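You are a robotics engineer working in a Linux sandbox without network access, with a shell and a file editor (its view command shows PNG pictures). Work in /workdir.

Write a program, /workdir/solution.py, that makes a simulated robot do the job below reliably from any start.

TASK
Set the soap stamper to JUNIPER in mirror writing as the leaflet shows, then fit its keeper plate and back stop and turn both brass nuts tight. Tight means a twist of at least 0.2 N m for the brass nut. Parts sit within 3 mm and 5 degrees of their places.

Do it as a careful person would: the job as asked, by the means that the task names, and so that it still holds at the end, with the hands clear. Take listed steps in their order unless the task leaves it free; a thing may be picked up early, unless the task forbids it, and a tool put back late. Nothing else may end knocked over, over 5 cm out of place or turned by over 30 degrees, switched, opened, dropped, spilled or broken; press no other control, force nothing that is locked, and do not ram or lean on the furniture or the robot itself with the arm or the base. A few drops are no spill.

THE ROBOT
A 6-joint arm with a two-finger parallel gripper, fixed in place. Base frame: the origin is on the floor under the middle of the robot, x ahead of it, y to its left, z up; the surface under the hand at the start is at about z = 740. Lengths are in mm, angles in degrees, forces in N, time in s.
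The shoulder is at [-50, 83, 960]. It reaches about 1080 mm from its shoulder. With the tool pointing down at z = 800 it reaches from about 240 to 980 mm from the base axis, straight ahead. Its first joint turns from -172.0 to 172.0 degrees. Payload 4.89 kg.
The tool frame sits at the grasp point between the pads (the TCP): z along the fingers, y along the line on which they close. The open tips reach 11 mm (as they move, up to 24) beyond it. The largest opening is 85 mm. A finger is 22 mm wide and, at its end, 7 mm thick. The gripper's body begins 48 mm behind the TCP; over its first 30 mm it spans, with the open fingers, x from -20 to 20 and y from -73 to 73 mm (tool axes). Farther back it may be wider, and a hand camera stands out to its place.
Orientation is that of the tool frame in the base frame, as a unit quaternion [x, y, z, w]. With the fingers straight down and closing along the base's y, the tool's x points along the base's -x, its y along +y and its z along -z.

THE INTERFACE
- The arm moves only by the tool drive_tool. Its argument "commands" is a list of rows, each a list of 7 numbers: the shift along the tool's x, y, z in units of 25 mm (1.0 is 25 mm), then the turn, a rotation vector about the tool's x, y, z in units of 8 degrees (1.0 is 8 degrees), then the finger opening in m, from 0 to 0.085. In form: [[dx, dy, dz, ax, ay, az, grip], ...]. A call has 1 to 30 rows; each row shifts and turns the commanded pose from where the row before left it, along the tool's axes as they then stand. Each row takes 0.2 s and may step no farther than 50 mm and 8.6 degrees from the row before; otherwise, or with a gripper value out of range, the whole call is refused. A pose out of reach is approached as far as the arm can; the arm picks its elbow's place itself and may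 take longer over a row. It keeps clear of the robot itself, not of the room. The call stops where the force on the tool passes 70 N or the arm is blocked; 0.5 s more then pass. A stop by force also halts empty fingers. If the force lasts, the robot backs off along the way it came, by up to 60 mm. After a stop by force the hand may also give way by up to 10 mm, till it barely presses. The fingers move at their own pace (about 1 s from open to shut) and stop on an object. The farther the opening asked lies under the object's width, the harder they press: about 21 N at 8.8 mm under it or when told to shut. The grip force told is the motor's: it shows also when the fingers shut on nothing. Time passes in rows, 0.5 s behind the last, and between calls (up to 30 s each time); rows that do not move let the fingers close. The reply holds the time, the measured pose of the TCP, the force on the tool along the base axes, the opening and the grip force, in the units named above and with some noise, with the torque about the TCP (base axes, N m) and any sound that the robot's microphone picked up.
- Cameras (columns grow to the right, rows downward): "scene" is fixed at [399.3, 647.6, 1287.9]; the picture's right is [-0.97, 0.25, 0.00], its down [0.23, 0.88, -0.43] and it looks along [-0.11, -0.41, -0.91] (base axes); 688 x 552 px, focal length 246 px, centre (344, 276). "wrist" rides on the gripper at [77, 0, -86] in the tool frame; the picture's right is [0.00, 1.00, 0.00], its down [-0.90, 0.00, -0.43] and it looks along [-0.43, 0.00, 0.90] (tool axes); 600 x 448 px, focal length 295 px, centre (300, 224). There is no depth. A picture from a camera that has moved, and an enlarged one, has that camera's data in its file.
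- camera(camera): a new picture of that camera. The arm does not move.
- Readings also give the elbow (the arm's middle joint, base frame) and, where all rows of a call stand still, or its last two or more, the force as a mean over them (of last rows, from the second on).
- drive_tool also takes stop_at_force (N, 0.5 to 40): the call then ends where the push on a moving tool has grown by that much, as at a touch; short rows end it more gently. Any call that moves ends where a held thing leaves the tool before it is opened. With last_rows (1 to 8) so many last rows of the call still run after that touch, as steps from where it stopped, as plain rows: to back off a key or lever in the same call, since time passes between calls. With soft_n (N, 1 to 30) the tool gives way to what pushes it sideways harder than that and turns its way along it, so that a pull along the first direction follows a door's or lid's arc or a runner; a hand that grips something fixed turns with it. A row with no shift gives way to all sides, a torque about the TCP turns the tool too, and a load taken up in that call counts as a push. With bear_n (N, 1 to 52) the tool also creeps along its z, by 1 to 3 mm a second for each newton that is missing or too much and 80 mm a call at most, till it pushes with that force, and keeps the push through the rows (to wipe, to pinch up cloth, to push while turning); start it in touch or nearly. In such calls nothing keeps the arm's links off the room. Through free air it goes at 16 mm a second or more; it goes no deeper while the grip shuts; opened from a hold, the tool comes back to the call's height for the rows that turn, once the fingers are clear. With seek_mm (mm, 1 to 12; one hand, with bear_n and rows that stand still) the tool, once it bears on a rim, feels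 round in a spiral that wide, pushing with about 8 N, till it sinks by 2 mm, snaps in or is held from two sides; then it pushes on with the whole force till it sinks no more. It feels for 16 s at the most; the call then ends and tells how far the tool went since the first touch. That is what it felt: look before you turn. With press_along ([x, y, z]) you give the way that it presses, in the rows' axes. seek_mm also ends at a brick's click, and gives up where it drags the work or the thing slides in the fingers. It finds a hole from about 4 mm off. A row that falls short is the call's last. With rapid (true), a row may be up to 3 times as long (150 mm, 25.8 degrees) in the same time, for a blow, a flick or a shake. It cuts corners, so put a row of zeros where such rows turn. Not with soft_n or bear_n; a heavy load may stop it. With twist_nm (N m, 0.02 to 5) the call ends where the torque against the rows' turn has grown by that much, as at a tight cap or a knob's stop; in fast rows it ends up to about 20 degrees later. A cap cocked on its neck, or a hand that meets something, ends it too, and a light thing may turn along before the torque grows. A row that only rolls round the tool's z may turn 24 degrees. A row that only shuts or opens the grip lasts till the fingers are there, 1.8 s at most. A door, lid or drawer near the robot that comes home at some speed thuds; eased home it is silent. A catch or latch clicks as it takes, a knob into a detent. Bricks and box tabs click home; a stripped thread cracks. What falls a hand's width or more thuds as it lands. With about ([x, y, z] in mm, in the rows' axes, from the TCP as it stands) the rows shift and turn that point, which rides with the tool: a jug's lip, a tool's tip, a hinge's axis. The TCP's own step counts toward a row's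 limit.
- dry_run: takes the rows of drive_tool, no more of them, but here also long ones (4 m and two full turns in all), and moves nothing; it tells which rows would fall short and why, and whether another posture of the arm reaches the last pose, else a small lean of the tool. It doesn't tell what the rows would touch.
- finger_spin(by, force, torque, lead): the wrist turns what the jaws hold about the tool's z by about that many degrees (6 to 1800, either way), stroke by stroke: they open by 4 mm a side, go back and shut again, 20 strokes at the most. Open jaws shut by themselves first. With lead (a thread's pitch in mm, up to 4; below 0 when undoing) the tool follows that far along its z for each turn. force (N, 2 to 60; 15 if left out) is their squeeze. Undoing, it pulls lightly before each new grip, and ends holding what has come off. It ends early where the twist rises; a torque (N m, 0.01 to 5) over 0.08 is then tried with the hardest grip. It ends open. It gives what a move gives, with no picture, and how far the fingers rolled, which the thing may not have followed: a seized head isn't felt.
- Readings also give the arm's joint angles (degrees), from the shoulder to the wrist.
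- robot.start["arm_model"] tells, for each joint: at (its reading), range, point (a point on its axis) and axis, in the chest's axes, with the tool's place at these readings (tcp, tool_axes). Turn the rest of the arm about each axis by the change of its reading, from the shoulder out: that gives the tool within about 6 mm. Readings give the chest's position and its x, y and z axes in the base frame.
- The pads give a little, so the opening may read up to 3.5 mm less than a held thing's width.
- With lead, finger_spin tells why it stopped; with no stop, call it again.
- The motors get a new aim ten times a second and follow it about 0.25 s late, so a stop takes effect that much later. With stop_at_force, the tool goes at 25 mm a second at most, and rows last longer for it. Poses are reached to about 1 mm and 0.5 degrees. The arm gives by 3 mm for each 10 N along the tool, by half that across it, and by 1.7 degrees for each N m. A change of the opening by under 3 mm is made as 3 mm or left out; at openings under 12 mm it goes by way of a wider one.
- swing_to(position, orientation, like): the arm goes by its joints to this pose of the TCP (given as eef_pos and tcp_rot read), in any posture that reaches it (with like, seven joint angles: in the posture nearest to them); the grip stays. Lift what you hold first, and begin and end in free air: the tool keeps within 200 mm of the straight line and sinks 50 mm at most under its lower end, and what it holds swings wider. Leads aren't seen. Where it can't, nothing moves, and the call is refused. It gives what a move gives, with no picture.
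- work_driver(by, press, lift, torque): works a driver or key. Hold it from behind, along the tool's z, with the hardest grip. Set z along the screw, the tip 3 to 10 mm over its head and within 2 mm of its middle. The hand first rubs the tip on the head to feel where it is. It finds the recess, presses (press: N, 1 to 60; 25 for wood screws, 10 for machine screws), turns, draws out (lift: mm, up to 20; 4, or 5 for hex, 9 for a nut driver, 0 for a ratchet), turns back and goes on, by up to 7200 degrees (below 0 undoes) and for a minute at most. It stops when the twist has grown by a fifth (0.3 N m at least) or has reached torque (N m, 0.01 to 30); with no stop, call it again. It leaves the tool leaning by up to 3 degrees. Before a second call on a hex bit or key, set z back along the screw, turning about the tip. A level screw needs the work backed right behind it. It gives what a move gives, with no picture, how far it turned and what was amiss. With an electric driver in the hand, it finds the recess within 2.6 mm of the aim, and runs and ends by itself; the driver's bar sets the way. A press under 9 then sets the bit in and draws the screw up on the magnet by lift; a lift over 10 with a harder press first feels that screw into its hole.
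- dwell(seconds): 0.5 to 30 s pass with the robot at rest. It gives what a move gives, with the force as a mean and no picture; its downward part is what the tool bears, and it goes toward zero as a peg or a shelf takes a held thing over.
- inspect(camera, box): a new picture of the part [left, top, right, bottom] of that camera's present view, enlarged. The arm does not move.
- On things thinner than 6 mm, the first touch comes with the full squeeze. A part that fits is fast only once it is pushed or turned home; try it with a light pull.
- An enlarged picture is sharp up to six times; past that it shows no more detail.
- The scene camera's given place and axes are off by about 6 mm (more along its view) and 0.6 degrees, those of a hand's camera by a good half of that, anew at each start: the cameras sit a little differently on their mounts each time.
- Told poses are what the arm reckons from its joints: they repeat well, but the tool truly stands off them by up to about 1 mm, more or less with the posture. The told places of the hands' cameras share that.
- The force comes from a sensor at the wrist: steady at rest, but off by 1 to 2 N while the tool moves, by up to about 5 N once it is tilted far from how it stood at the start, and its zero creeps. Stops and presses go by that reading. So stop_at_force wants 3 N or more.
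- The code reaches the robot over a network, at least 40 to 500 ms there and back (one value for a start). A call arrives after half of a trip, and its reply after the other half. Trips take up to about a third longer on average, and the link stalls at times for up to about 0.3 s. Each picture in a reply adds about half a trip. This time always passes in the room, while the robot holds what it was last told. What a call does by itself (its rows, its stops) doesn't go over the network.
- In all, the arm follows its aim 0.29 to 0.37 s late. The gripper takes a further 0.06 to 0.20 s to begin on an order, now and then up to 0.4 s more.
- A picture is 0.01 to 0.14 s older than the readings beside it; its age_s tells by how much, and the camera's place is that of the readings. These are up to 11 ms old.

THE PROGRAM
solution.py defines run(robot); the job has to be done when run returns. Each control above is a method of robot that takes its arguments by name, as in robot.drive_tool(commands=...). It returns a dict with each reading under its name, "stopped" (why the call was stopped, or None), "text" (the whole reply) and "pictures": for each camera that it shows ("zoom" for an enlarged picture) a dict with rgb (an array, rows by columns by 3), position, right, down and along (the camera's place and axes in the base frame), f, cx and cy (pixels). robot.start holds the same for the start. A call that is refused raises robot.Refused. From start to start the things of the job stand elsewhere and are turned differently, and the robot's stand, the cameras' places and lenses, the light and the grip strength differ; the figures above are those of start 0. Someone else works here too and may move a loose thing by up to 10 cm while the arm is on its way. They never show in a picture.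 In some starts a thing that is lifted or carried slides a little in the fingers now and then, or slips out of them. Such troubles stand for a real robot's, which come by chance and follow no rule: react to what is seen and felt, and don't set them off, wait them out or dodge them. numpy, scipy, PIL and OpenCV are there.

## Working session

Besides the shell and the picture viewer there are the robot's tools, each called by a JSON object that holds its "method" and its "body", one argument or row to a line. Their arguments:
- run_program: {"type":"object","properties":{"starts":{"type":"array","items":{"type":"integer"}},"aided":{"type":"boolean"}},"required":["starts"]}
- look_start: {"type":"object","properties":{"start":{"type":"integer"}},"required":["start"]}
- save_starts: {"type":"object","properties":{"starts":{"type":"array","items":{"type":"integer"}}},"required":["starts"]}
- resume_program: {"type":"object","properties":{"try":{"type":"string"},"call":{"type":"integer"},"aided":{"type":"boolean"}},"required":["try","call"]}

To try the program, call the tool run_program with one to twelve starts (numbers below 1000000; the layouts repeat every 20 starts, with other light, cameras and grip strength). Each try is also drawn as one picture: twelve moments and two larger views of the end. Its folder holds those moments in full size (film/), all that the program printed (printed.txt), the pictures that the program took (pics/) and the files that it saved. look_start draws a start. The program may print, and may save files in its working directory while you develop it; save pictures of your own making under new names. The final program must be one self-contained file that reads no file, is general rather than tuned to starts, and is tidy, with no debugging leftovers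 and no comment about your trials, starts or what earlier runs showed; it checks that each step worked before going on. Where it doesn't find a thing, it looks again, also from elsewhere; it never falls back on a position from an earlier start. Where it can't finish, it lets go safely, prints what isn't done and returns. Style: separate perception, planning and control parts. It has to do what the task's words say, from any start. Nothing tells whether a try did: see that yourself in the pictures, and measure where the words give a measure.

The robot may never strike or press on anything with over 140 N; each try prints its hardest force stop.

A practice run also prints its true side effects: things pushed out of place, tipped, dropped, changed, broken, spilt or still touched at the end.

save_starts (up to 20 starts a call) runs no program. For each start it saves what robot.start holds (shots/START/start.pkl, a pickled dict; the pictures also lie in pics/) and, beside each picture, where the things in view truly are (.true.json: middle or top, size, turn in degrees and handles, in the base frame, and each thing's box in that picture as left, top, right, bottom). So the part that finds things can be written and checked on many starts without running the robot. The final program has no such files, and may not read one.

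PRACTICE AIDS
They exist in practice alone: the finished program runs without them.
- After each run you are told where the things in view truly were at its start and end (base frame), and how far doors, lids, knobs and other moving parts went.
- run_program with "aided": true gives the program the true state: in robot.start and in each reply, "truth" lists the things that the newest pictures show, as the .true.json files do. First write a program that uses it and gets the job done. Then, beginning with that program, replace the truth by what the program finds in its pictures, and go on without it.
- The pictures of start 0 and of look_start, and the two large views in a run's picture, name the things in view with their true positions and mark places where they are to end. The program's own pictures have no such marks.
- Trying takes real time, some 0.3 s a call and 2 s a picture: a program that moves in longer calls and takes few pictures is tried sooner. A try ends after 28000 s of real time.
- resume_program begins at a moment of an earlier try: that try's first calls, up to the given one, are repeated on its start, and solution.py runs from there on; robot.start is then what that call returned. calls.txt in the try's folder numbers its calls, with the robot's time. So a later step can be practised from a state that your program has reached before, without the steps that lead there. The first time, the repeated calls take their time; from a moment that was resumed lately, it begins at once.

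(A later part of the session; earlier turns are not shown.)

```bash
cd /workdir && cat src/50_control.py src/70_job.py
```

```text
# =============================================================================
# Control
# =============================================================================

class Mishap(Exception):
    """A step went wrong, in a way that another try may put right."""


class Slipped(Mishap):
    """The thing in the hand has fallen out of it."""

    def __init__(self, thing):
        super().__init__(f"the {thing.name} slipped from the fingers")
        self.thing = thing


class Jammed(Mishap):
    """A part does not go into its seat."""


class Arm:
    """Moves the tool and the fingers, and keeps the latest readings."""

    def __init__(self, robot):
        self.robot = robot
        self.opening = 85.0         # as last ordered
        self.load = None            # the thing in the hand
        self.hold = None            # its pose in the tool frame
        self.width = 0.0            # the opening with which it is held
        self.note(robot.start)

    def note(self, reply):
        self.stands_at(pose(reply["eef_pos"], Rotation.from_quat(reply["tcp_rot"]).as_matrix()))
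        self.joints, self.gap = reply["joint angles"], reply["finger_gap"]
        self.force, self.torque = np.array(reply["force"]), np.array(reply["wrist_torque"])
        self.stopped, self.text = reply["stopped"], reply["text"]
        if self.load and ("left the tool" in (self.stopped or "") or self.gap < self.width - 6):
            thing, self.load = self.load, None
            raise Slipped(thing)

    def stands_at(self, T):
        self.pose = T
        if self.load:
            self.load.pose = T @ self.hold

    def rows(self, path, step, turn_step=8.0):
        rows, here = [], self.pose
        for goal in path:
            distance, angle = gap_between(here, goal)
            count = max(1, math.ceil(max(distance / step, angle / turn_step)))
            R, spin = here[:3, :3], rotvec_of(here[:3, :3].T @ goal[:3, :3]) / count
            for _ in range(count):
                rows.append([*(R.T @ (goal[:3, 3] - here[:3, 3]) / count / 25), *(np.degrees(spin) / 8), self.opening / 1000])
                R = R @ rotation(spin)
            here = goal
        return np.array(rows).tolist()

    def drive(self, rows, **options):
        """Run rows in as many calls as they take; returns why the arm stopped early, if it did."""
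        for first in range(0, len(rows), 30):
            self.note(self.robot.drive_tool(commands=rows[first:first + 30], **options))
            if self.stopped:
                break
        return self.stopped

    def still(self, count):
        return [[0.0] * 6 + [self.opening / 1000]] * count

    def move(self, path, step=35.0):
        """Follow poses through free air."""
        if self.drive(self.rows(path, step)):
            raise Mishap(f"a move was stopped: {self.stopped}")
        if gap_between(self.pose, path[-1])[0] > 15:
            raise Mishap("a move fell short")

    def feel(self, goal, force, step=2.0):
        """Go slowly towards a pose until something pushes back; returns the distance that is left."""
        self.drive(self.rows([goal], step), stop_at_force=force)
        return gap_between(self.pose, goal)[0]

    def seek(self, force, radius):
        """Press down and feel round until what the hand holds sinks in."""
        down = (-Z @ self.pose[:3, :3]).tolist()
        self.drive(self.still(10), bear_n=force, seek_mm=radius, press_along=down)

    def spin(self, degrees, **options):
        """Turn a nut between the fingers, which end open; returns how far they rolled."""
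        reply = self.robot.finger_spin(by=degrees, lead=math.copysign(THREAD_PITCH, degrees), **options)
        self.note(reply)
        self.opening = self.gap
        return reply["fingers rolled"]

    def twist_to(self, torque):
        """Turn a nut on by a quarter turn at most, with the hardest grip; returns whether it then holds a torque."""
        self.spin(90, torque=torque, force=45)
        return "torque asked" in (self.stopped or "")

    def fingers(self, opening):
        self.opening = float(np.clip(opening, 0, 85))
        self.drive(self.still(1))


class Eyes:
    """Takes the wrist camera's pictures."""

    def __init__(self, robot, arm):
        self.robot, self.arm = robot, arm
        self.first = robot.start["pictures"]["wrist"]
        self.mount = Mount(inverse(arm.pose) @ camera_pose(self.first))

    def view(self, reply, name):
        view = View(reply["pictures"][name], self.mount, [(hand_shape(self.arm.gap), np.eye(4))])
        self.arm.stands_at(view.tool)
        return view

    def wide(self):
        return self.view(self.robot.camera(camera="wrist"), "wrist")

    def close(self, point, radius):
        """An enlarged picture of what lies within `radius` of a point."""
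        size = np.array(np.shape(self.first["rgb"])[1::-1])
        camera = Camera(self.arm.pose, self.mount, self.first["f"], (self.first["cx"], self.first["cy"]), size)
        half = size / 2 * np.clip(2 * radius * camera.scale_at(point) / size[1], 1 / 6, 1)
        centre = np.clip(camera.project(point), half, size - half)
        box = np.round(np.r_[centre - half, centre + half]).astype(int).tolist()
        return self.view(self.robot.inspect(camera="wrist", box=box), "zoom")


# =============================================================================
# The job: doing
# =============================================================================

SNUG = 0.08                     # N m at which a nut has met something
TIGHT = (0.32, 0.26, 0.23, 0.21)    # N m; the lower ones for fingers that slip before the higher
RUN_DOWN = 1700                 # so far a nut turns on its stud and is still loose
TRIES = 14                      # for each step


class Hand:
    """Takes things, sets them down and lowers them into seats."""

    def __init__(self, scout):
        self.scout, self.world, self.pilot = scout, scout.world, scout.pilot
        self.arm, self.planner = self.pilot.arm, self.pilot.planner

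    # -- taking and setting down ----------------------------------------------

    def reach_for(self, thing, grasp, track):
        """Bring the open fingers down round a thing, seen anew by `track`; returns where they should then be."""
        arm = self.arm
        for _ in range(3):
            planned = thing.pose @ grasp.tool
            self.pilot.go(planned @ shift(z=-HOVER), grasp.opening)
            track(thing)
            goal = thing.pose @ grasp.tool
            if gap_between(planned, goal)[0] < 4:
                break
        arm.move([goal @ shift(z=-42)])
        if arm.feel(goal @ shift(z=-20), 7, step=5) > 6 or arm.feel(goal, 7, step=4) > 3:
            arm.move([goal @ shift(z=-HOVER)], step=15)
            if not thing.seat:
                self.scout.lose(thing)
            raise Mishap(f"the fingers met something at the {thing.name}")
        return goal

    def take(self, thing, T, grasp, measure=False):
        """Grasp and lift a thing, given the twin pose that the grasp is meant for."""
        arm = self.arm
        thing.pose = T
        goal = self.reach_for(thing, grasp, self.scout.track)
        arm.fingers(grasp.width - 12)
        missed = (inverse(arm.pose) @ goal)[:3, 3] * (1, 0, 1)
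        arm.load, arm.hold, arm.width = thing, shift(*missed) @ inverse(grasp.tool), arm.gap
        if not -4.5 < arm.gap - grasp.width < 2.5 or (measure and not self.scout.track_load(self.scout.load_views(), False)):
            self.let_go(grasp.opening)
            self.scout.lose(thing)
            raise Mishap(f"the fingers missed the {thing.name}")
        arm.move([lifted(arm.pose, 18)], step=6)

    def let_go(self, opening=0.0):
        """Open the fingers and draw them back along their length."""
        arm = self.arm
        arm.load = None
        arm.fingers(max(opening, arm.gap + 12))
        arm.move([arm.pose @ shift(z=-HOVER)], step=15)

    def set_down(self, T):
        """Put what the hand holds on the mat at a pose, and see how it has come to rest."""
        arm, thing = self.arm, self.arm.load
        self.pilot.go(lifted(T, 30) @ inverse(arm.hold))
        arm.move([lifted(T, 14) @ inverse(arm.hold)], step=8)
        arm.feel(lifted(T, -4) @ inverse(arm.hold), 3)
        self.let_go()
        self.scout.lose(thing)
        self.scout.glance(apply(T, thing.kind.middle), [thing.kind])

    def turn_up(self, thing):
        """Move a thing to the open mat, as far upright as one grasp turns it; or else what keeps the hand from it.

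        Returns whether there was a way to do either.
        """
        plan = self.planner.turning(thing, thing.pose)
        if plan is None:
            obstacle = self.planner.obstacle(thing)
            return bool(obstacle) and self.turn_up(obstacle)
        T, grasp, goal = plan
        self.take(thing, T, grasp)
        self.set_down(goal)
        return True

    def get_clear(self):
        """Rise from wherever a mishap has left the hand, and put what it holds on the mat."""
        arm = self.arm
        if arm.pose[2, 3] < self.world.table + 130:
            arm.move([lifted(arm.pose, 35)], step=8)
        if arm.load:
            grasp, thing = Grasp(inverse(arm.hold), arm.width), arm.load
            ups = sorted((up for up, _ in STANCES[thing.kind]), key=lambda up: -up @ thing.pose[2, :3])
            for up in ups:
                for goal in self.planner.placings(thing, grasp, up):
                    return self.set_down(goal)
            raise Mishap(f"there is no place to put the {thing.name}")

    def put_down_here(self):
        """Lower what the hand holds until it rests on something, and let go."""
        self.arm.feel(lifted(self.arm.pose, self.world.table - self.arm.pose[2, 3]), 3, step=4)
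        self.let_go()

    # -- lowering parts into seats, given as poses in the bed's frame -----------

    def tool_for(self, seat, up=0.0):
        """The tool's pose that brings the thing in the hand to a seat, or so far above it."""
        return lifted(self.world.bed.pose @ seat, up) @ inverse(self.arm.hold)

    def height_over(self, seat):
        return self.arm.load.pose[2, 3] - (self.world.bed.pose @ seat)[2, 3]

    def line_up(self, seat, height):
        """Hold the part over its seat and measure it and the bed from there."""
        arm, scout, thing = self.arm, self.scout, self.arm.load
        for _ in range(4):
            self.pilot.go(self.tool_for(seat, height))
            views = scout.load_views()
            if not scout.track_load(views, True):
                raise Mishap(f"the {thing.name} has shifted in the hand")
            if not scout.track_bed(views if len(views) > 1 else [*views, scout.eyes.wide()]):
                scout.find_bed()
                continue
            distance, angle = gap_between(arm.pose, self.tool_for(seat, height))
            if distance < 5 and angle < 4:
                arm.move([self.tool_for(seat, height - 1)], step=5)
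                return
        raise Mishap(f"the {thing.name} could not be lined up")

    def lower(self, seat, heights, force):
        """Lower the part towards a seat step by step; returns how far above the seat it is then.

        The steps do not turn the tool: the wrist's joints stick, and would jump.
        """
        arm = self.arm
        for height in heights:
            for _ in range(2):
                way = lifted(self.world.bed.pose @ seat, height)[:3, 3] - arm.load.pose[:3, 3]
                if arm.feel(shift(*way) @ arm.pose, force) < 1.5 or self.height_over(seat) < 1:
                    break
            if self.height_over(seat) > max(height, 0) + 2:
                break
        return self.height_over(seat)

    def insert(self, seat, rim, end, force):
        """Lower the part through an opening `rim` above its seat to `end` above it, feeling for the way where it catches."""
        deep_enough = max(0.3 * rim, 0.5 * (rim + end) if end > 2 else 0)
        if self.lower(seat, (rim + 4, rim + 1.5, end), force) > deep_enough:
            self.arm.seek(force + 2, 2.5)
        if self.height_over(seat) > deep_enough:
            raise Jammed(f"the {self.arm.load.name} did not go in")


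class Job:
    """The steps of the task."""

    def __init__(self, robot):
        self.refused = robot.Refused
        self.world = World(table=740.0)
        self.arm = Arm(robot)
        self.eyes = Eyes(robot, self.arm)
        self.planner = Planner(self.world, Kinematics(robot.start), self.eyes.mount)
        self.pilot = Pilot(self.arm, self.planner)
        self.scout = Scout(self.world, self.eyes, self.pilot)
        self.hand = Hand(self.scout)
        self.surveyed = False
        self.row_in_doubt = False
        self.tight = set()          # nuts

    # -- choosing a part and putting it in its place ----------------------------

    def candidate(self, seat):
        """The likeliest loose thing for a seat; a lying block with its letter unread may be any."""
        things = [thing for thing in self.world.all(seat.kind) if not thing.seat and
                  (thing.letter == seat.letter or (thing.letter is None and (thing.tilt > 45 or not thing.sure)))]
        return max(things, key=lambda thing: (thing.letter == seat.letter, thing.score), default=None)

    def strays(self):
        """The loose things that lie on the bed, from its left end on."""
        things = [(self.world.on_bed(thing)[:3, 3], thing) for thing in self.world.things if thing.kind in SMALL and not thing.seat]
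        return [thing for (x, y, _), thing in sorted(things, key=lambda item: item[0][0]) if abs(x) < 110 and abs(y) < 50]

    def adopt(self):
        """Count a fitting that is found in its place as fitted; returns whether there was one."""
        for seat in (PLATE_SEAT, *NUT_SEATS, STOP_SEAT):
            for thing in self.world.all(seat.kind):
                if thing.sure and not thing.seat and not self.world.seated(seat) and seat.holds(self.world.on_bed(thing)):
                    thing.seat = seat
                    return True
        return False

    def install(self, seat):
        """Find a seat's part and put it there, or else do one of the things that have to come first."""
        for thing in self.strays():
            if not thing.sure:
                self.scout.make_sure(thing)
        thing = self.scout.find(lambda: self.candidate(seat))
        if self.adopt() or (thing.letter != seat.letter and self.scout.read(thing)):
            return
        in_the_way = self.planner.burdens(thing) + self.strays()
        for other in in_the_way if in_the_way != [thing] else ():
            if self.hand.turn_up(other):
                return
        if thing.letter == seat.letter and (plan := self.planner.fitting(thing, thing.pose, seat)):
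            self.hand.take(thing, *plan, measure=True)
            {BLOCK: self.put_block, PLATE: self.put_plate, NUT: self.put_nut, STOP: self.put_stop}[seat.kind](seat)
        elif not self.hand.turn_up(thing):
            thing.sure = False
            raise Mishap(f"the {thing.name} cannot be reached")

    def leave(self, seat):
        """Let go of a part on its seat, draw back and see that it sits there."""
        world, thing = self.world, self.arm.load
        local = world.on_bed(thing)
        self.hand.let_go()
        thing.pose, thing.seat = world.bed.pose @ shift(*local[:2, 3], seat.pose[2, 3]) @ turn(Z, heading(local[:3, 0])), seat
        self.scout.follow_bed()
        self.scout.track(thing)
        if not seat.holds(world.on_bed(thing)):
            thing.seat = None
            raise Jammed(f"the {thing.name} does not sit right")

    def row_end(self):
        """Where along the pocket the blocks that are in it end."""
        row = [self.world.on_bed(block)[0, 3] for block in self.world.all(BLOCK) if block.seat]
        return min(row) - BLOCK_WIDTH / 2 if row else POCKET_END

    def put_block(self, seat):
        """Lower a block a little apart from the one before it, then slide it up to that one."""
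        hand, arm, block = self.hand, self.arm, self.arm.load
        end = self.row_end()
        play = end + POCKET_END - BLOCK_WIDTH
        apart, entry = (shift(end - BLOCK_WIDTH / 2 - gap, 0, BED_TOP) for gap in (2.3, min(2.3, play / 2)))
        hand.line_up(apart, BLOCK_TOP + 4)
        hand.lower(apart, [NECK_TOP - 3], 6)
        hand.insert(entry, FRAME_TOP - BED_TOP, 1.0, 7)
        if seat is not BLOCK_SEATS[-1]:
            if hand.height_over(seat.pose) < 0.5 or arm.stopped:
                arm.move([lifted(arm.pose, 1.2)])       # off the pocket's floor, whose friction would feel like the next block
            short = seat.pose[0, 3] - self.world.on_bed(block)[0, 3]
            arm.feel(shift(*self.world.bed.pose[:3, 0] * (short + 1.2)) @ arm.pose, 5, step=1)
        self.leave(seat)
        self.row_in_doubt = seat is BLOCK_SEATS[-1]
        if seat is BLOCK_SEATS[-2] and self.row_end() + POCKET_END < BLOCK_WIDTH + 0.6:
            block.seat = None
            raise Mishap("the row leaves no room for the last block")

    def check_row(self):
        """Read the row; a block that is not as it should be, and all after it, count as loose again."""
        row = [block for block in map(self.world.seated, BLOCK_SEATS) if block]
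        doubtful = self.scout.unconfirmed(row)
        for block in row[min(map(row.index, doubtful), default=len(row)):]:
            block.seat, block.sure = None, block not in doubtful
        self.row_in_doubt = False

    def put_plate(self, seat):
        self.hand.line_up(seat.pose, STUD_TOP - FRAME_TOP + 9)
        self.hand.insert(seat.pose, STUD_TOP - FRAME_TOP, -1.5, 6)
        self.leave(seat)

    def put_stop(self, seat):
        self.hand.line_up(seat.pose, PEG_LENGTH + 14)
        self.hand.insert(seat.pose, PEG_LENGTH, -2.0, 8)
        self.leave(seat)

    # -- the nuts ---------------------------------------------------------------

    def facing_base(self, T, tool):
        """A nut's pose T turned about its axis so that a tool that holds it has its camera towards the robot."""
        return T @ turn(Z, self.pilot.azimuth_of_base(T[:3, 3]) - heading((T @ tool)[:3, 0]))

    def put_nut(self, seat):
        """Set a nut on its stud and run it most of the way down."""
        hand, arm, nut, bed = self.hand, self.arm, self.arm.load, self.world.bed
        place = inverse(bed.pose) @ self.facing_base(bed.pose @ seat.pose, inverse(arm.hold))
        stud = STUD_TOP - place[2, 3]
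        hand.line_up(place, stud + 12)
        hand.insert(place, stud, stud - 6, 4)
        nut.seat, arm.load, rolled = seat, None, 0
        while rolled < RUN_DOWN - 90 and not (rolled and arm.stopped):
            rolled += max(arm.spin(RUN_DOWN - rolled, torque=SNUG), 200)
        nut.pose = lifted(nut.pose, -THREAD_PITCH * rolled / 360)
        hand.let_go()
        self.scout.track_nut(nut)

    def tighten(self, seat):
        """Turn a nut until it holds the torque, and see that it is then down on the plate."""
        hand, arm, nut = self.hand, self.arm, self.world.seated(seat)
        grasp = fitting_grasps(NUT)[0]
        nut.pose = self.facing_base(nut.pose, grasp.tool)
        hand.reach_for(nut, grasp, self.scout.track_nut)
        nut.pose = lifted(nut.pose, -THREAD_PITCH * arm.spin(1080, torque=SNUG) / 360)
        holds = bool(arm.stopped) and any(arm.twist_to(torque) for torque in TIGHT)
        hand.let_go()
        height = self.scout.track_nut(nut)
        if holds and height < 1.5:
            self.tight.add(nut)
        elif holds:         # it binds on the way: ease it back before the next try
            hand.reach_for(nut, grasp, self.scout.track_nut)
            arm.spin(-360)
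            hand.let_go()

    # -- the whole --------------------------------------------------------------

    def survey(self):
        self.scout.survey()
        self.surveyed = True

    def undone(self):
        """What is not done yet, in order, each with the action that takes it further."""
        steps = [] if self.surveyed else [("the parts are not found", self.survey)]
        steps += [("the word is not checked", self.check_row)] * self.row_in_doubt
        steps += [(f"the {seat.name} is not in place", functools.partial(self.install, seat))
                  for seat in (*BLOCK_SEATS, PLATE_SEAT, *NUT_SEATS, STOP_SEAT) if not self.world.seated(seat)]
        return steps + [(f"the {seat.name} is not tight", functools.partial(self.tighten, seat))
                        for seat in NUT_SEATS if self.world.seated(seat) not in self.tight]

    def attempt(self, *actions):
        """Run actions until one of them goes wrong; returns whether none did."""
        try:
            for action in actions:
                action()
        except (Mishap, self.refused) as mishap:
            print("Mishap:", mishap)
            if isinstance(mishap, Slipped):
                self.scout.lose(mishap.thing)
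            if isinstance(mishap, Jammed) and not self.world.seated(PLATE_SEAT):
                self.row_in_doubt = True
            return False
        return True

    def park(self):
        self.pilot.go(shift(430, self.arm.pose[1, 3], self.world.table + 280) @ DOWN)

    def run(self):
        tries, well = collections.Counter(), True
        while (steps := self.undone()) and tries[steps[0][0]] < TRIES:
            lack, action = steps[0]
            tries[lack] += 1
            well = self.attempt(action) if well else self.attempt(self.hand.get_clear, action)
        if not well and not self.attempt(self.hand.get_clear) and self.arm.load:
            self.attempt(self.hand.put_down_here)
        self.attempt(self.park)
        print("Not done: " + "; ".join(lack for lack, _ in steps) if steps else "The stamper is set and its nuts are tight.")


def run(robot):
    Job(robot).run()
```

```bash
cd /workdir && cat src/60_scout.py
```

```text
class Pilot:
    """Takes the arm along planned ways."""

    def __init__(self, arm, planner):
        self.arm, self.planner = arm, planner

    def azimuth_of_base(self, point):
        return heading(self.planner.kinematics.points[0] - point)

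    def go(self, goal, opening=None):
        """Go to a pose; an empty hand takes its new opening once it has risen."""
        arm = self.arm
        load = (arm.load.kind, arm.hold) if arm.load else None
        legs = self.planner.route(arm.pose, arm.joints, goal, max(arm.gap, opening or 0), load, [arm.load])
        if legs is None:
            raise Mishap("there is no free way for the arm")
        for leg in legs:
            rising = len(leg) == 1 < len(legs) and leg[0][2, 3] > arm.pose[2, 3]
            if opening is not None and not rising:
                arm.opening = opening
            arm.move(leg, 25 if arm.load else 40)

    def aim_camera(self, point, distance, azimuth, leans=(0, 15, 30)):
        """Bring the camera to look at a point from about an azimuth; returns whether there was room for that."""
        azimuths = [azimuth + change for change in (0, 20, -20, 45, -45, 75, -75)]
        goal = self.planner.viewpoint(point, distance, azimuths, leans)
        if goal is not None:
            self.go(goal, None if self.arm.load else 85)
        return goal is not None


# =============================================================================
# The job: looking
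# =============================================================================

SMALL = (BLOCK, NUT, STOP)


class Scout:
    """Looks round with the wrist camera and keeps the world up to date."""

    def __init__(self, world, eyes, pilot):
        self.world, self.eyes, self.pilot, self.arm = world, eyes, pilot, pilot.arm
        self.dismissed = []         # places that looked like a thing but were none
        self.last_seen = None       # where the thing lost last used to be
        self.searched_out = False   # whether the hardest search of the whole table has been in vain

    # -- the first look round -------------------------------------------------

    def overview(self, shifted=0.0):
        """Wide pictures of the whole work place, from high above it."""
        lanes = [-100 + shifted, 230 + shifted, 550 + shifted][::1 if self.arm.pose[1, 3] < 230 else -1]
        views = []
        for x, y in [(470, y) for y in lanes] + [(640, y) for y in lanes[::-1]]:
            self.pilot.go(shift(x, y, self.world.table + 330) @ DOWN, 85)
            views.append(self.eyes.wide())
        return views

    def survey(self):
        """Find the large things, calibrate the camera on the bed, and find the small things round the boards."""
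        world, views = self.world, []
        for shifted in (0, -150):
            views += self.overview(shifted)
            world.things = []
            find_fixtures(world, views)
            if all(world.one(kind) for kind in (BED, PLATE, TYPE_BOARD, FITTINGS_BOARD)):
                break
        if not world.bed:
            raise Mishap("the bed is not to be seen")
        self.calibrate()
        for thing in world.things:
            if thing.kind is not BED:
                shown = best_views(views, thing.middle, thing.kind.radius, 3)
                start = lifted(thing.pose, world.table - world.told_table)
                found = fit(thing.kind, start, shown, (9, 5, 2.5, 1), (30, 30, 0.01, 0.01, 0.01, 30), slide=1.0)
                thing.pose, thing.score, thing.sure = found.pose, found.score, found.score > CONFIRMED
        for place in self.round_boards():
            self.look_over(place)

    def calibrate(self):
        """Find the camera's mounting error and the table's height from pictures taken all round the bed."""
        bed, views = self.world.bed, []
        for azimuth, lean in ((180, 22), (270, -18), (5, 0), (95, -18), (140, 10)):
            if self.pilot.aim_camera(bed.middle, 270, azimuth, (lean, 0, 15)):
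                views.append(self.eyes.close(bed.middle, 125))
        for reach in ((12, 8, 5, 3), (2, 1.2, 0.7, 0.7)):
            start = lifted(bed.pose, self.world.table - bed.pose[2, 3])
            found = fit(BED, start, views, reach, (30, 30, 0.7, 0.1, 0.1, 30), slide=0.3, mount=self.eyes.mount)
            bed.pose = found.pose
        if found.score < 0.5:
            raise Mishap("the camera could not be calibrated")
        self.world.table = bed.pose[2, 3]

    # -- finding small things -------------------------------------------------

    def round_boards(self):
        """Places to look at so as to see the boards and what lies beside them."""
        boards = [thing.middle for thing in self.world.things if thing.kind in (TYPE_BOARD, FITTINGS_BOARD)]
        places = [middle + (-10, side * 80, 0) for middle in boards for side in (-1, 1)]
        return sorted(places, key=lambda place: place[1])

    def kinds_sought(self):
        return [kind for kind, count in zip(SMALL, (99, 2, 1)) if sum(thing.sure for thing in self.world.all(kind)) < count]

    def look_over(self, place, azimuth=180, effort=0, enough=lambda: False):
        """Look at a place and enter the things round it that are not known yet.

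        Effort 1 also searches on the bed and the plate; effort 2 examines every mark that fits nothing.
        """
        world = self.world
        if not self.pilot.aim_camera(place, 370, azimuth):
            return
        view = self.eyes.wide()
        if not world.one(PLATE) and (patch := red_patch(world, view)) is not None:
            self.examine(patch, [PLATE])
            if enough() or not self.pilot.aim_camera(place, 370, azimuth):
                return
            view = self.eyes.wide()
        busy = view.silhouette([(thing.kind, thing.pose) for thing in world.things if thing.kind in (BED, PLATE)], 2)
        unfitting = []
        for pixel in unexplained_spots(world, view):
            point = view.on_plane(pixel, world.floor(view.on_plane(pixel, world.table + 15)) + 12)
            known = view.silhouette([(thing.kind, thing.pose) for thing in world.things if thing.kind in SMALL], 3)
            column, row = pixel.astype(int)
            if (np.linalg.norm((point - place)[:2]) > 230 or known[row, column] or (busy[row, column] and not effort) or
                    any(np.linalg.norm(point - other) < 12 for other in self.dismissed)):
                continue
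            if not self.glance(point, self.kinds_sought()):
                unfitting.append(point)
            if (thing := enough()) and thing.sure:
                break
        for thing in sorted(world.things, key=lambda thing: -thing.score):
            if thing.kind in SMALL and not thing.sure:
                self.make_sure(thing)
        for point in unfitting:
            if effort < 2 or enough() or not self.examine(point, self.kinds_sought()):
                self.dismissed.append(point)

    def enter(self, thing):
        """Add a thing to the world unless it is a known one."""
        others = [other for other in self.world.things if other.kind in SMALL and thing.kind in SMALL]
        if all(other.kind.distance(apply(inverse(other.pose), thing.middle)) > 3 for other in others):
            return self.world.add(thing)
        return None

    def glance(self, point, kinds):
        """Enter what one enlarged picture from here shows at a point; only plainly upright things are then sure."""
        thing = recognise(self.world, point, [self.eyes.close(point, max(55, kinds[-1].radius))], kinds)
        if thing is None:
            return None
        thing.sure = bool(thing.score > 0.72 and thing.tilt < 3 and (thing.letter or thing.kind is NUT))
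        return self.enter(thing)

    def examine(self, point, kinds):
        """Look closely from two sides at what lies at a point, in whatever pose, and enter it."""
        radius, views = max(kind.radius for kind in kinds), []
        for aside in (-45, 45):
            if self.pilot.aim_camera(point, 200 + radius, self.pilot.azimuth_of_base(point) + aside, (8, 20, 32, 0)):
                views.append(self.eyes.close(point, 1.2 * radius + 20))
        thing = recognise(self.world, point, views, kinds, anyhow=True) if len(views) > 1 else None
        if thing is None or thing.score < CONFIRMED:
            return None
        thing.sure = True
        return self.enter(thing)

    def make_sure(self, thing):
        """Replace a doubtful thing by what a close look shows."""
        self.world.forget(thing)
        others = [kind for kind in self.kinds_sought() if kind is not thing.kind]
        if not (self.examine(thing.middle, [thing.kind]) or (others and self.examine(thing.middle, others))):
            self.dismissed.append(thing.middle)

    def read(self, block):
        """Look at the face of a lying block from its side; returns whether its letter could be read."""
        face = apply(block.pose, (0, 0, BLOCK_TOP))
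        if abs(block.pose[2, 2]) < 0.6 and self.pilot.aim_camera(face, 220, heading(block.pose[:3, 2]), (25, 12, 0)):
            view = self.eyes.close(block.middle, 40)
            found = fit(BLOCK, block.pose, [view], (2, 1, 0.7), RESTING, screens=self.world.items([block], face, 60))
            reading = read_letter(found.pose, view)
            if reading and all(other.letter != reading[0] for other in self.world.things):
                block.letter, block.pose = reading
        return block.letter is not None

    def lose(self, thing):
        self.world.forget(thing)
        self.last_seen = np.r_[thing.middle[:2], self.world.table]

    def searches(self):
        """Places to look at, with an azimuth and an effort: the likeliest first."""
        if self.last_seen is not None:
            for azimuth, effort in ((180, 1), (110, 1), (250, 2)):
                self.dismissed = []
                yield self.last_seen, azimuth, effort
        table_map = self.world.map
        grid = [np.r_[place, self.world.table] for place in table_map.points[::55, ::55].reshape(-1, 2)
                if table_map.at(table_map.inland, place) > 0]
        for azimuth, effort in () if self.searched_out else ((180, 1), (130, 2), (230, 2)):
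            self.dismissed = []
            for place in self.round_boards() + grid:
                yield place, azimuth, effort
            for thing in self.world.things:     # one of them may have been taken for something else
                thing.sure = thing.sure and (thing.seat is not None or thing.kind not in SMALL)
        self.searched_out, self.last_seen = True, None

    def find(self, choose):
        """The thing that `choose` picks from the world, looking further and harder until there is one."""
        searches = self.searches()
        while True:
            thing = choose()
            if thing and thing.sure:
                return thing
            if thing:
                self.make_sure(thing)
            elif search_ := next(searches, None):
                self.look_over(*search_, enough=choose)
            else:
                raise Mishap("it is not to be found")

    # -- following what is known ----------------------------------------------

    def track(self, thing):
        """Fit a thing's pose anew in a close picture; it is lost if it is not where it was."""
        view = self.eyes.close(thing.middle, thing.kind.radius + 12)
        screens = self.world.items([thing], thing.middle, 60)
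        found = fit(thing.shape, thing.pose, [view], (3, 1.5, 0.7), RESTING, screens=screens)
        thing.score = found.score
        if found.score < CONFIRMED:
            self.lose(thing)
            raise Mishap(f"the {thing.name} is not where it was")
        thing.pose = found.pose

    def track_nut(self, nut):
        """Measure how far a nut on its stud is above its seat; it counts as loose again if it does not show there."""
        self.follow_bed()
        seat, view = self.world.bed.pose @ nut.seat.pose, self.eyes.close(nut.middle, NUT.radius + 14)
        screens = self.world.items([nut], nut.middle, 60)
        fits = [fit(NUT, lifted(seat, up), [view], (2, 1, 0.7), (play, play, 10, 0.2, 0.2, 1), screens=screens)
                for up in range(0, 13, 3) for play in (0.2, 0.6)]
        found = max(fits, key=lambda found: found.evidence)
        nut.score = found.score
        if found.score < CONFIRMED:
            nut.seat, nut.sure = None, False
            raise Mishap("the nut does not show on its stud")
        nut.pose = pose(found.pose[:3, 3], nut.pose[:3, :3])
        return found.pose[2, 3] - seat[2, 3]

    def unconfirmed(self, row):
        """Those blocks of the row that no view shows on their seats with their letters the right way up."""
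        world, doubtful = self.world, list(row)
        for aside in (0, 70, -70):
            middle = apply(world.bed.pose, (0, 0, BED_TOP + BLOCK_TOP))
            if doubtful and self.pilot.aim_camera(middle, 210, self.pilot.azimuth_of_base(middle) + aside, (-10, 0, 15)):
                self.follow_bed()
                view = self.eyes.close(apply(world.bed.pose, (0, 0, BED_TOP + BLOCK_TOP)), 60)
                for block in list(doubtful):
                    found = fit(block.shape, block.pose, [view], (2, 1, 0.7), RESTING, screens=world.items([block], block.middle, 60))
                    letter, upright = read_letter(found.pose, view) or (None, found.pose)
                    distance, angle = gap_between(upright, world.bed.pose @ block.seat.pose)
                    if letter == block.letter and distance < 2.8 and angle < 4.5:
                        block.pose = found.pose
                        doubtful.remove(block)
        return doubtful

    def move_bed(self, T):
        bed = self.world.bed
        change = T @ inverse(bed.pose)
        for thing in self.world.things:
            if thing is bed or thing.seat:
                thing.pose = change @ thing.pose

    def track_bed(self, views):
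        """Fit the bed's pose anew; returns whether it is still about where it was."""
        bed = self.world.bed
        level = shift(*bed.pose[:2, 3], self.world.table) @ turn(Z, heading(bed.pose[:3, 0]))
        screens = self.world.items([bed], bed.middle, 0)
        found = fit(BED, level, views, (5, 2.5, 1.2, 0.6), (30, 30, 0.5, 0.15, 0.15, 30), screens=screens, slide=0.05)
        bed.score = found.score
        if found.score > 0.55:
            self.move_bed(found.pose)
        return found.score > 0.55

    def find_bed(self):
        """Look for the bed round where it was."""
        bed = self.world.bed
        for azimuth in (180, 120, 240):
            if self.pilot.aim_camera(bed.middle, 400, azimuth):
                places = [bed.middle + (x, y, 0) for x in (-55, 55) for y in (-55, 55)]
                found = find_level(BED, places, self.world.table, [self.eyes.wide()])
                if found and found.score > 0.4:
                    self.move_bed(found.pose)
                    if self.track_bed([self.eyes.close(bed.middle, 130)]):
                        return
        raise Mishap("the bed is not to be found")

    def follow_bed(self):
        """Fit the bed's pose anew from where the hand is, to which it returns if it has to look from elsewhere."""
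        if not self.track_bed([self.eyes.wide()]):
            before, here = self.world.bed.pose, self.arm.pose
            self.find_bed()
            self.pilot.go(self.world.bed.pose @ inverse(before) @ here)

    def track_load(self, views, carried):
        """Measure how the thing in the hand sits; returns whether it could be made out.

        Pictures from one place tell distance badly, so each measurement leaves the thing one way to be off:
        where it still rests, across the fingers; once it has been carried, downwards, and it may have pivoted.
        """
        arm, thing = self.arm, self.arm.load
        closing, tip = arm.pose[:3, 1], apply(arm.pose, (0, 0, fingertip(arm.gap) - 5))
        across = unit(np.cross(closing, Z))
        frame = np.column_stack([across, closing, np.cross(across, closing)])
        spread = (0.12, 0.5, 3, 0.3, 1, 0.5) if carried else (3, 1, 0.12, 0.3, 1, 0.5)
        steady = best = fit(thing.shape, thing.pose, views, (2, 1, 0.6), spread, frame, slide=0.05)
        for drop, angle in itertools.product((0, 3, 6), (-12, 0, 12)) if carried else ():
            start = shift(z=-drop) @ turn(closing, angle, tip) @ thing.pose
            found = fit(thing.shape, start, views, (2.5, 1.2, 0.6), (0.25, 0.5, 3, 0.3, 15, 0.5), frame, slide=0.05)
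            if found.evidence > max(best.evidence, 1.25 * steady.evidence + 3):
                best = found
        thing.score = best.score
        if best.score > 0.45:
            thing.pose, arm.hold = best.pose, inverse(arm.pose) @ best.pose
        return best.score > 0.45

    def load_views(self):
        """Pictures of the thing in the hand and of what lies under it."""
        thing = self.arm.load
        close = self.eyes.close(thing.middle - (0, 0, 10), min(thing.kind.radius, 50) + 22)
        return [close, self.eyes.wide()] if thing.kind is PLATE else [close]
```

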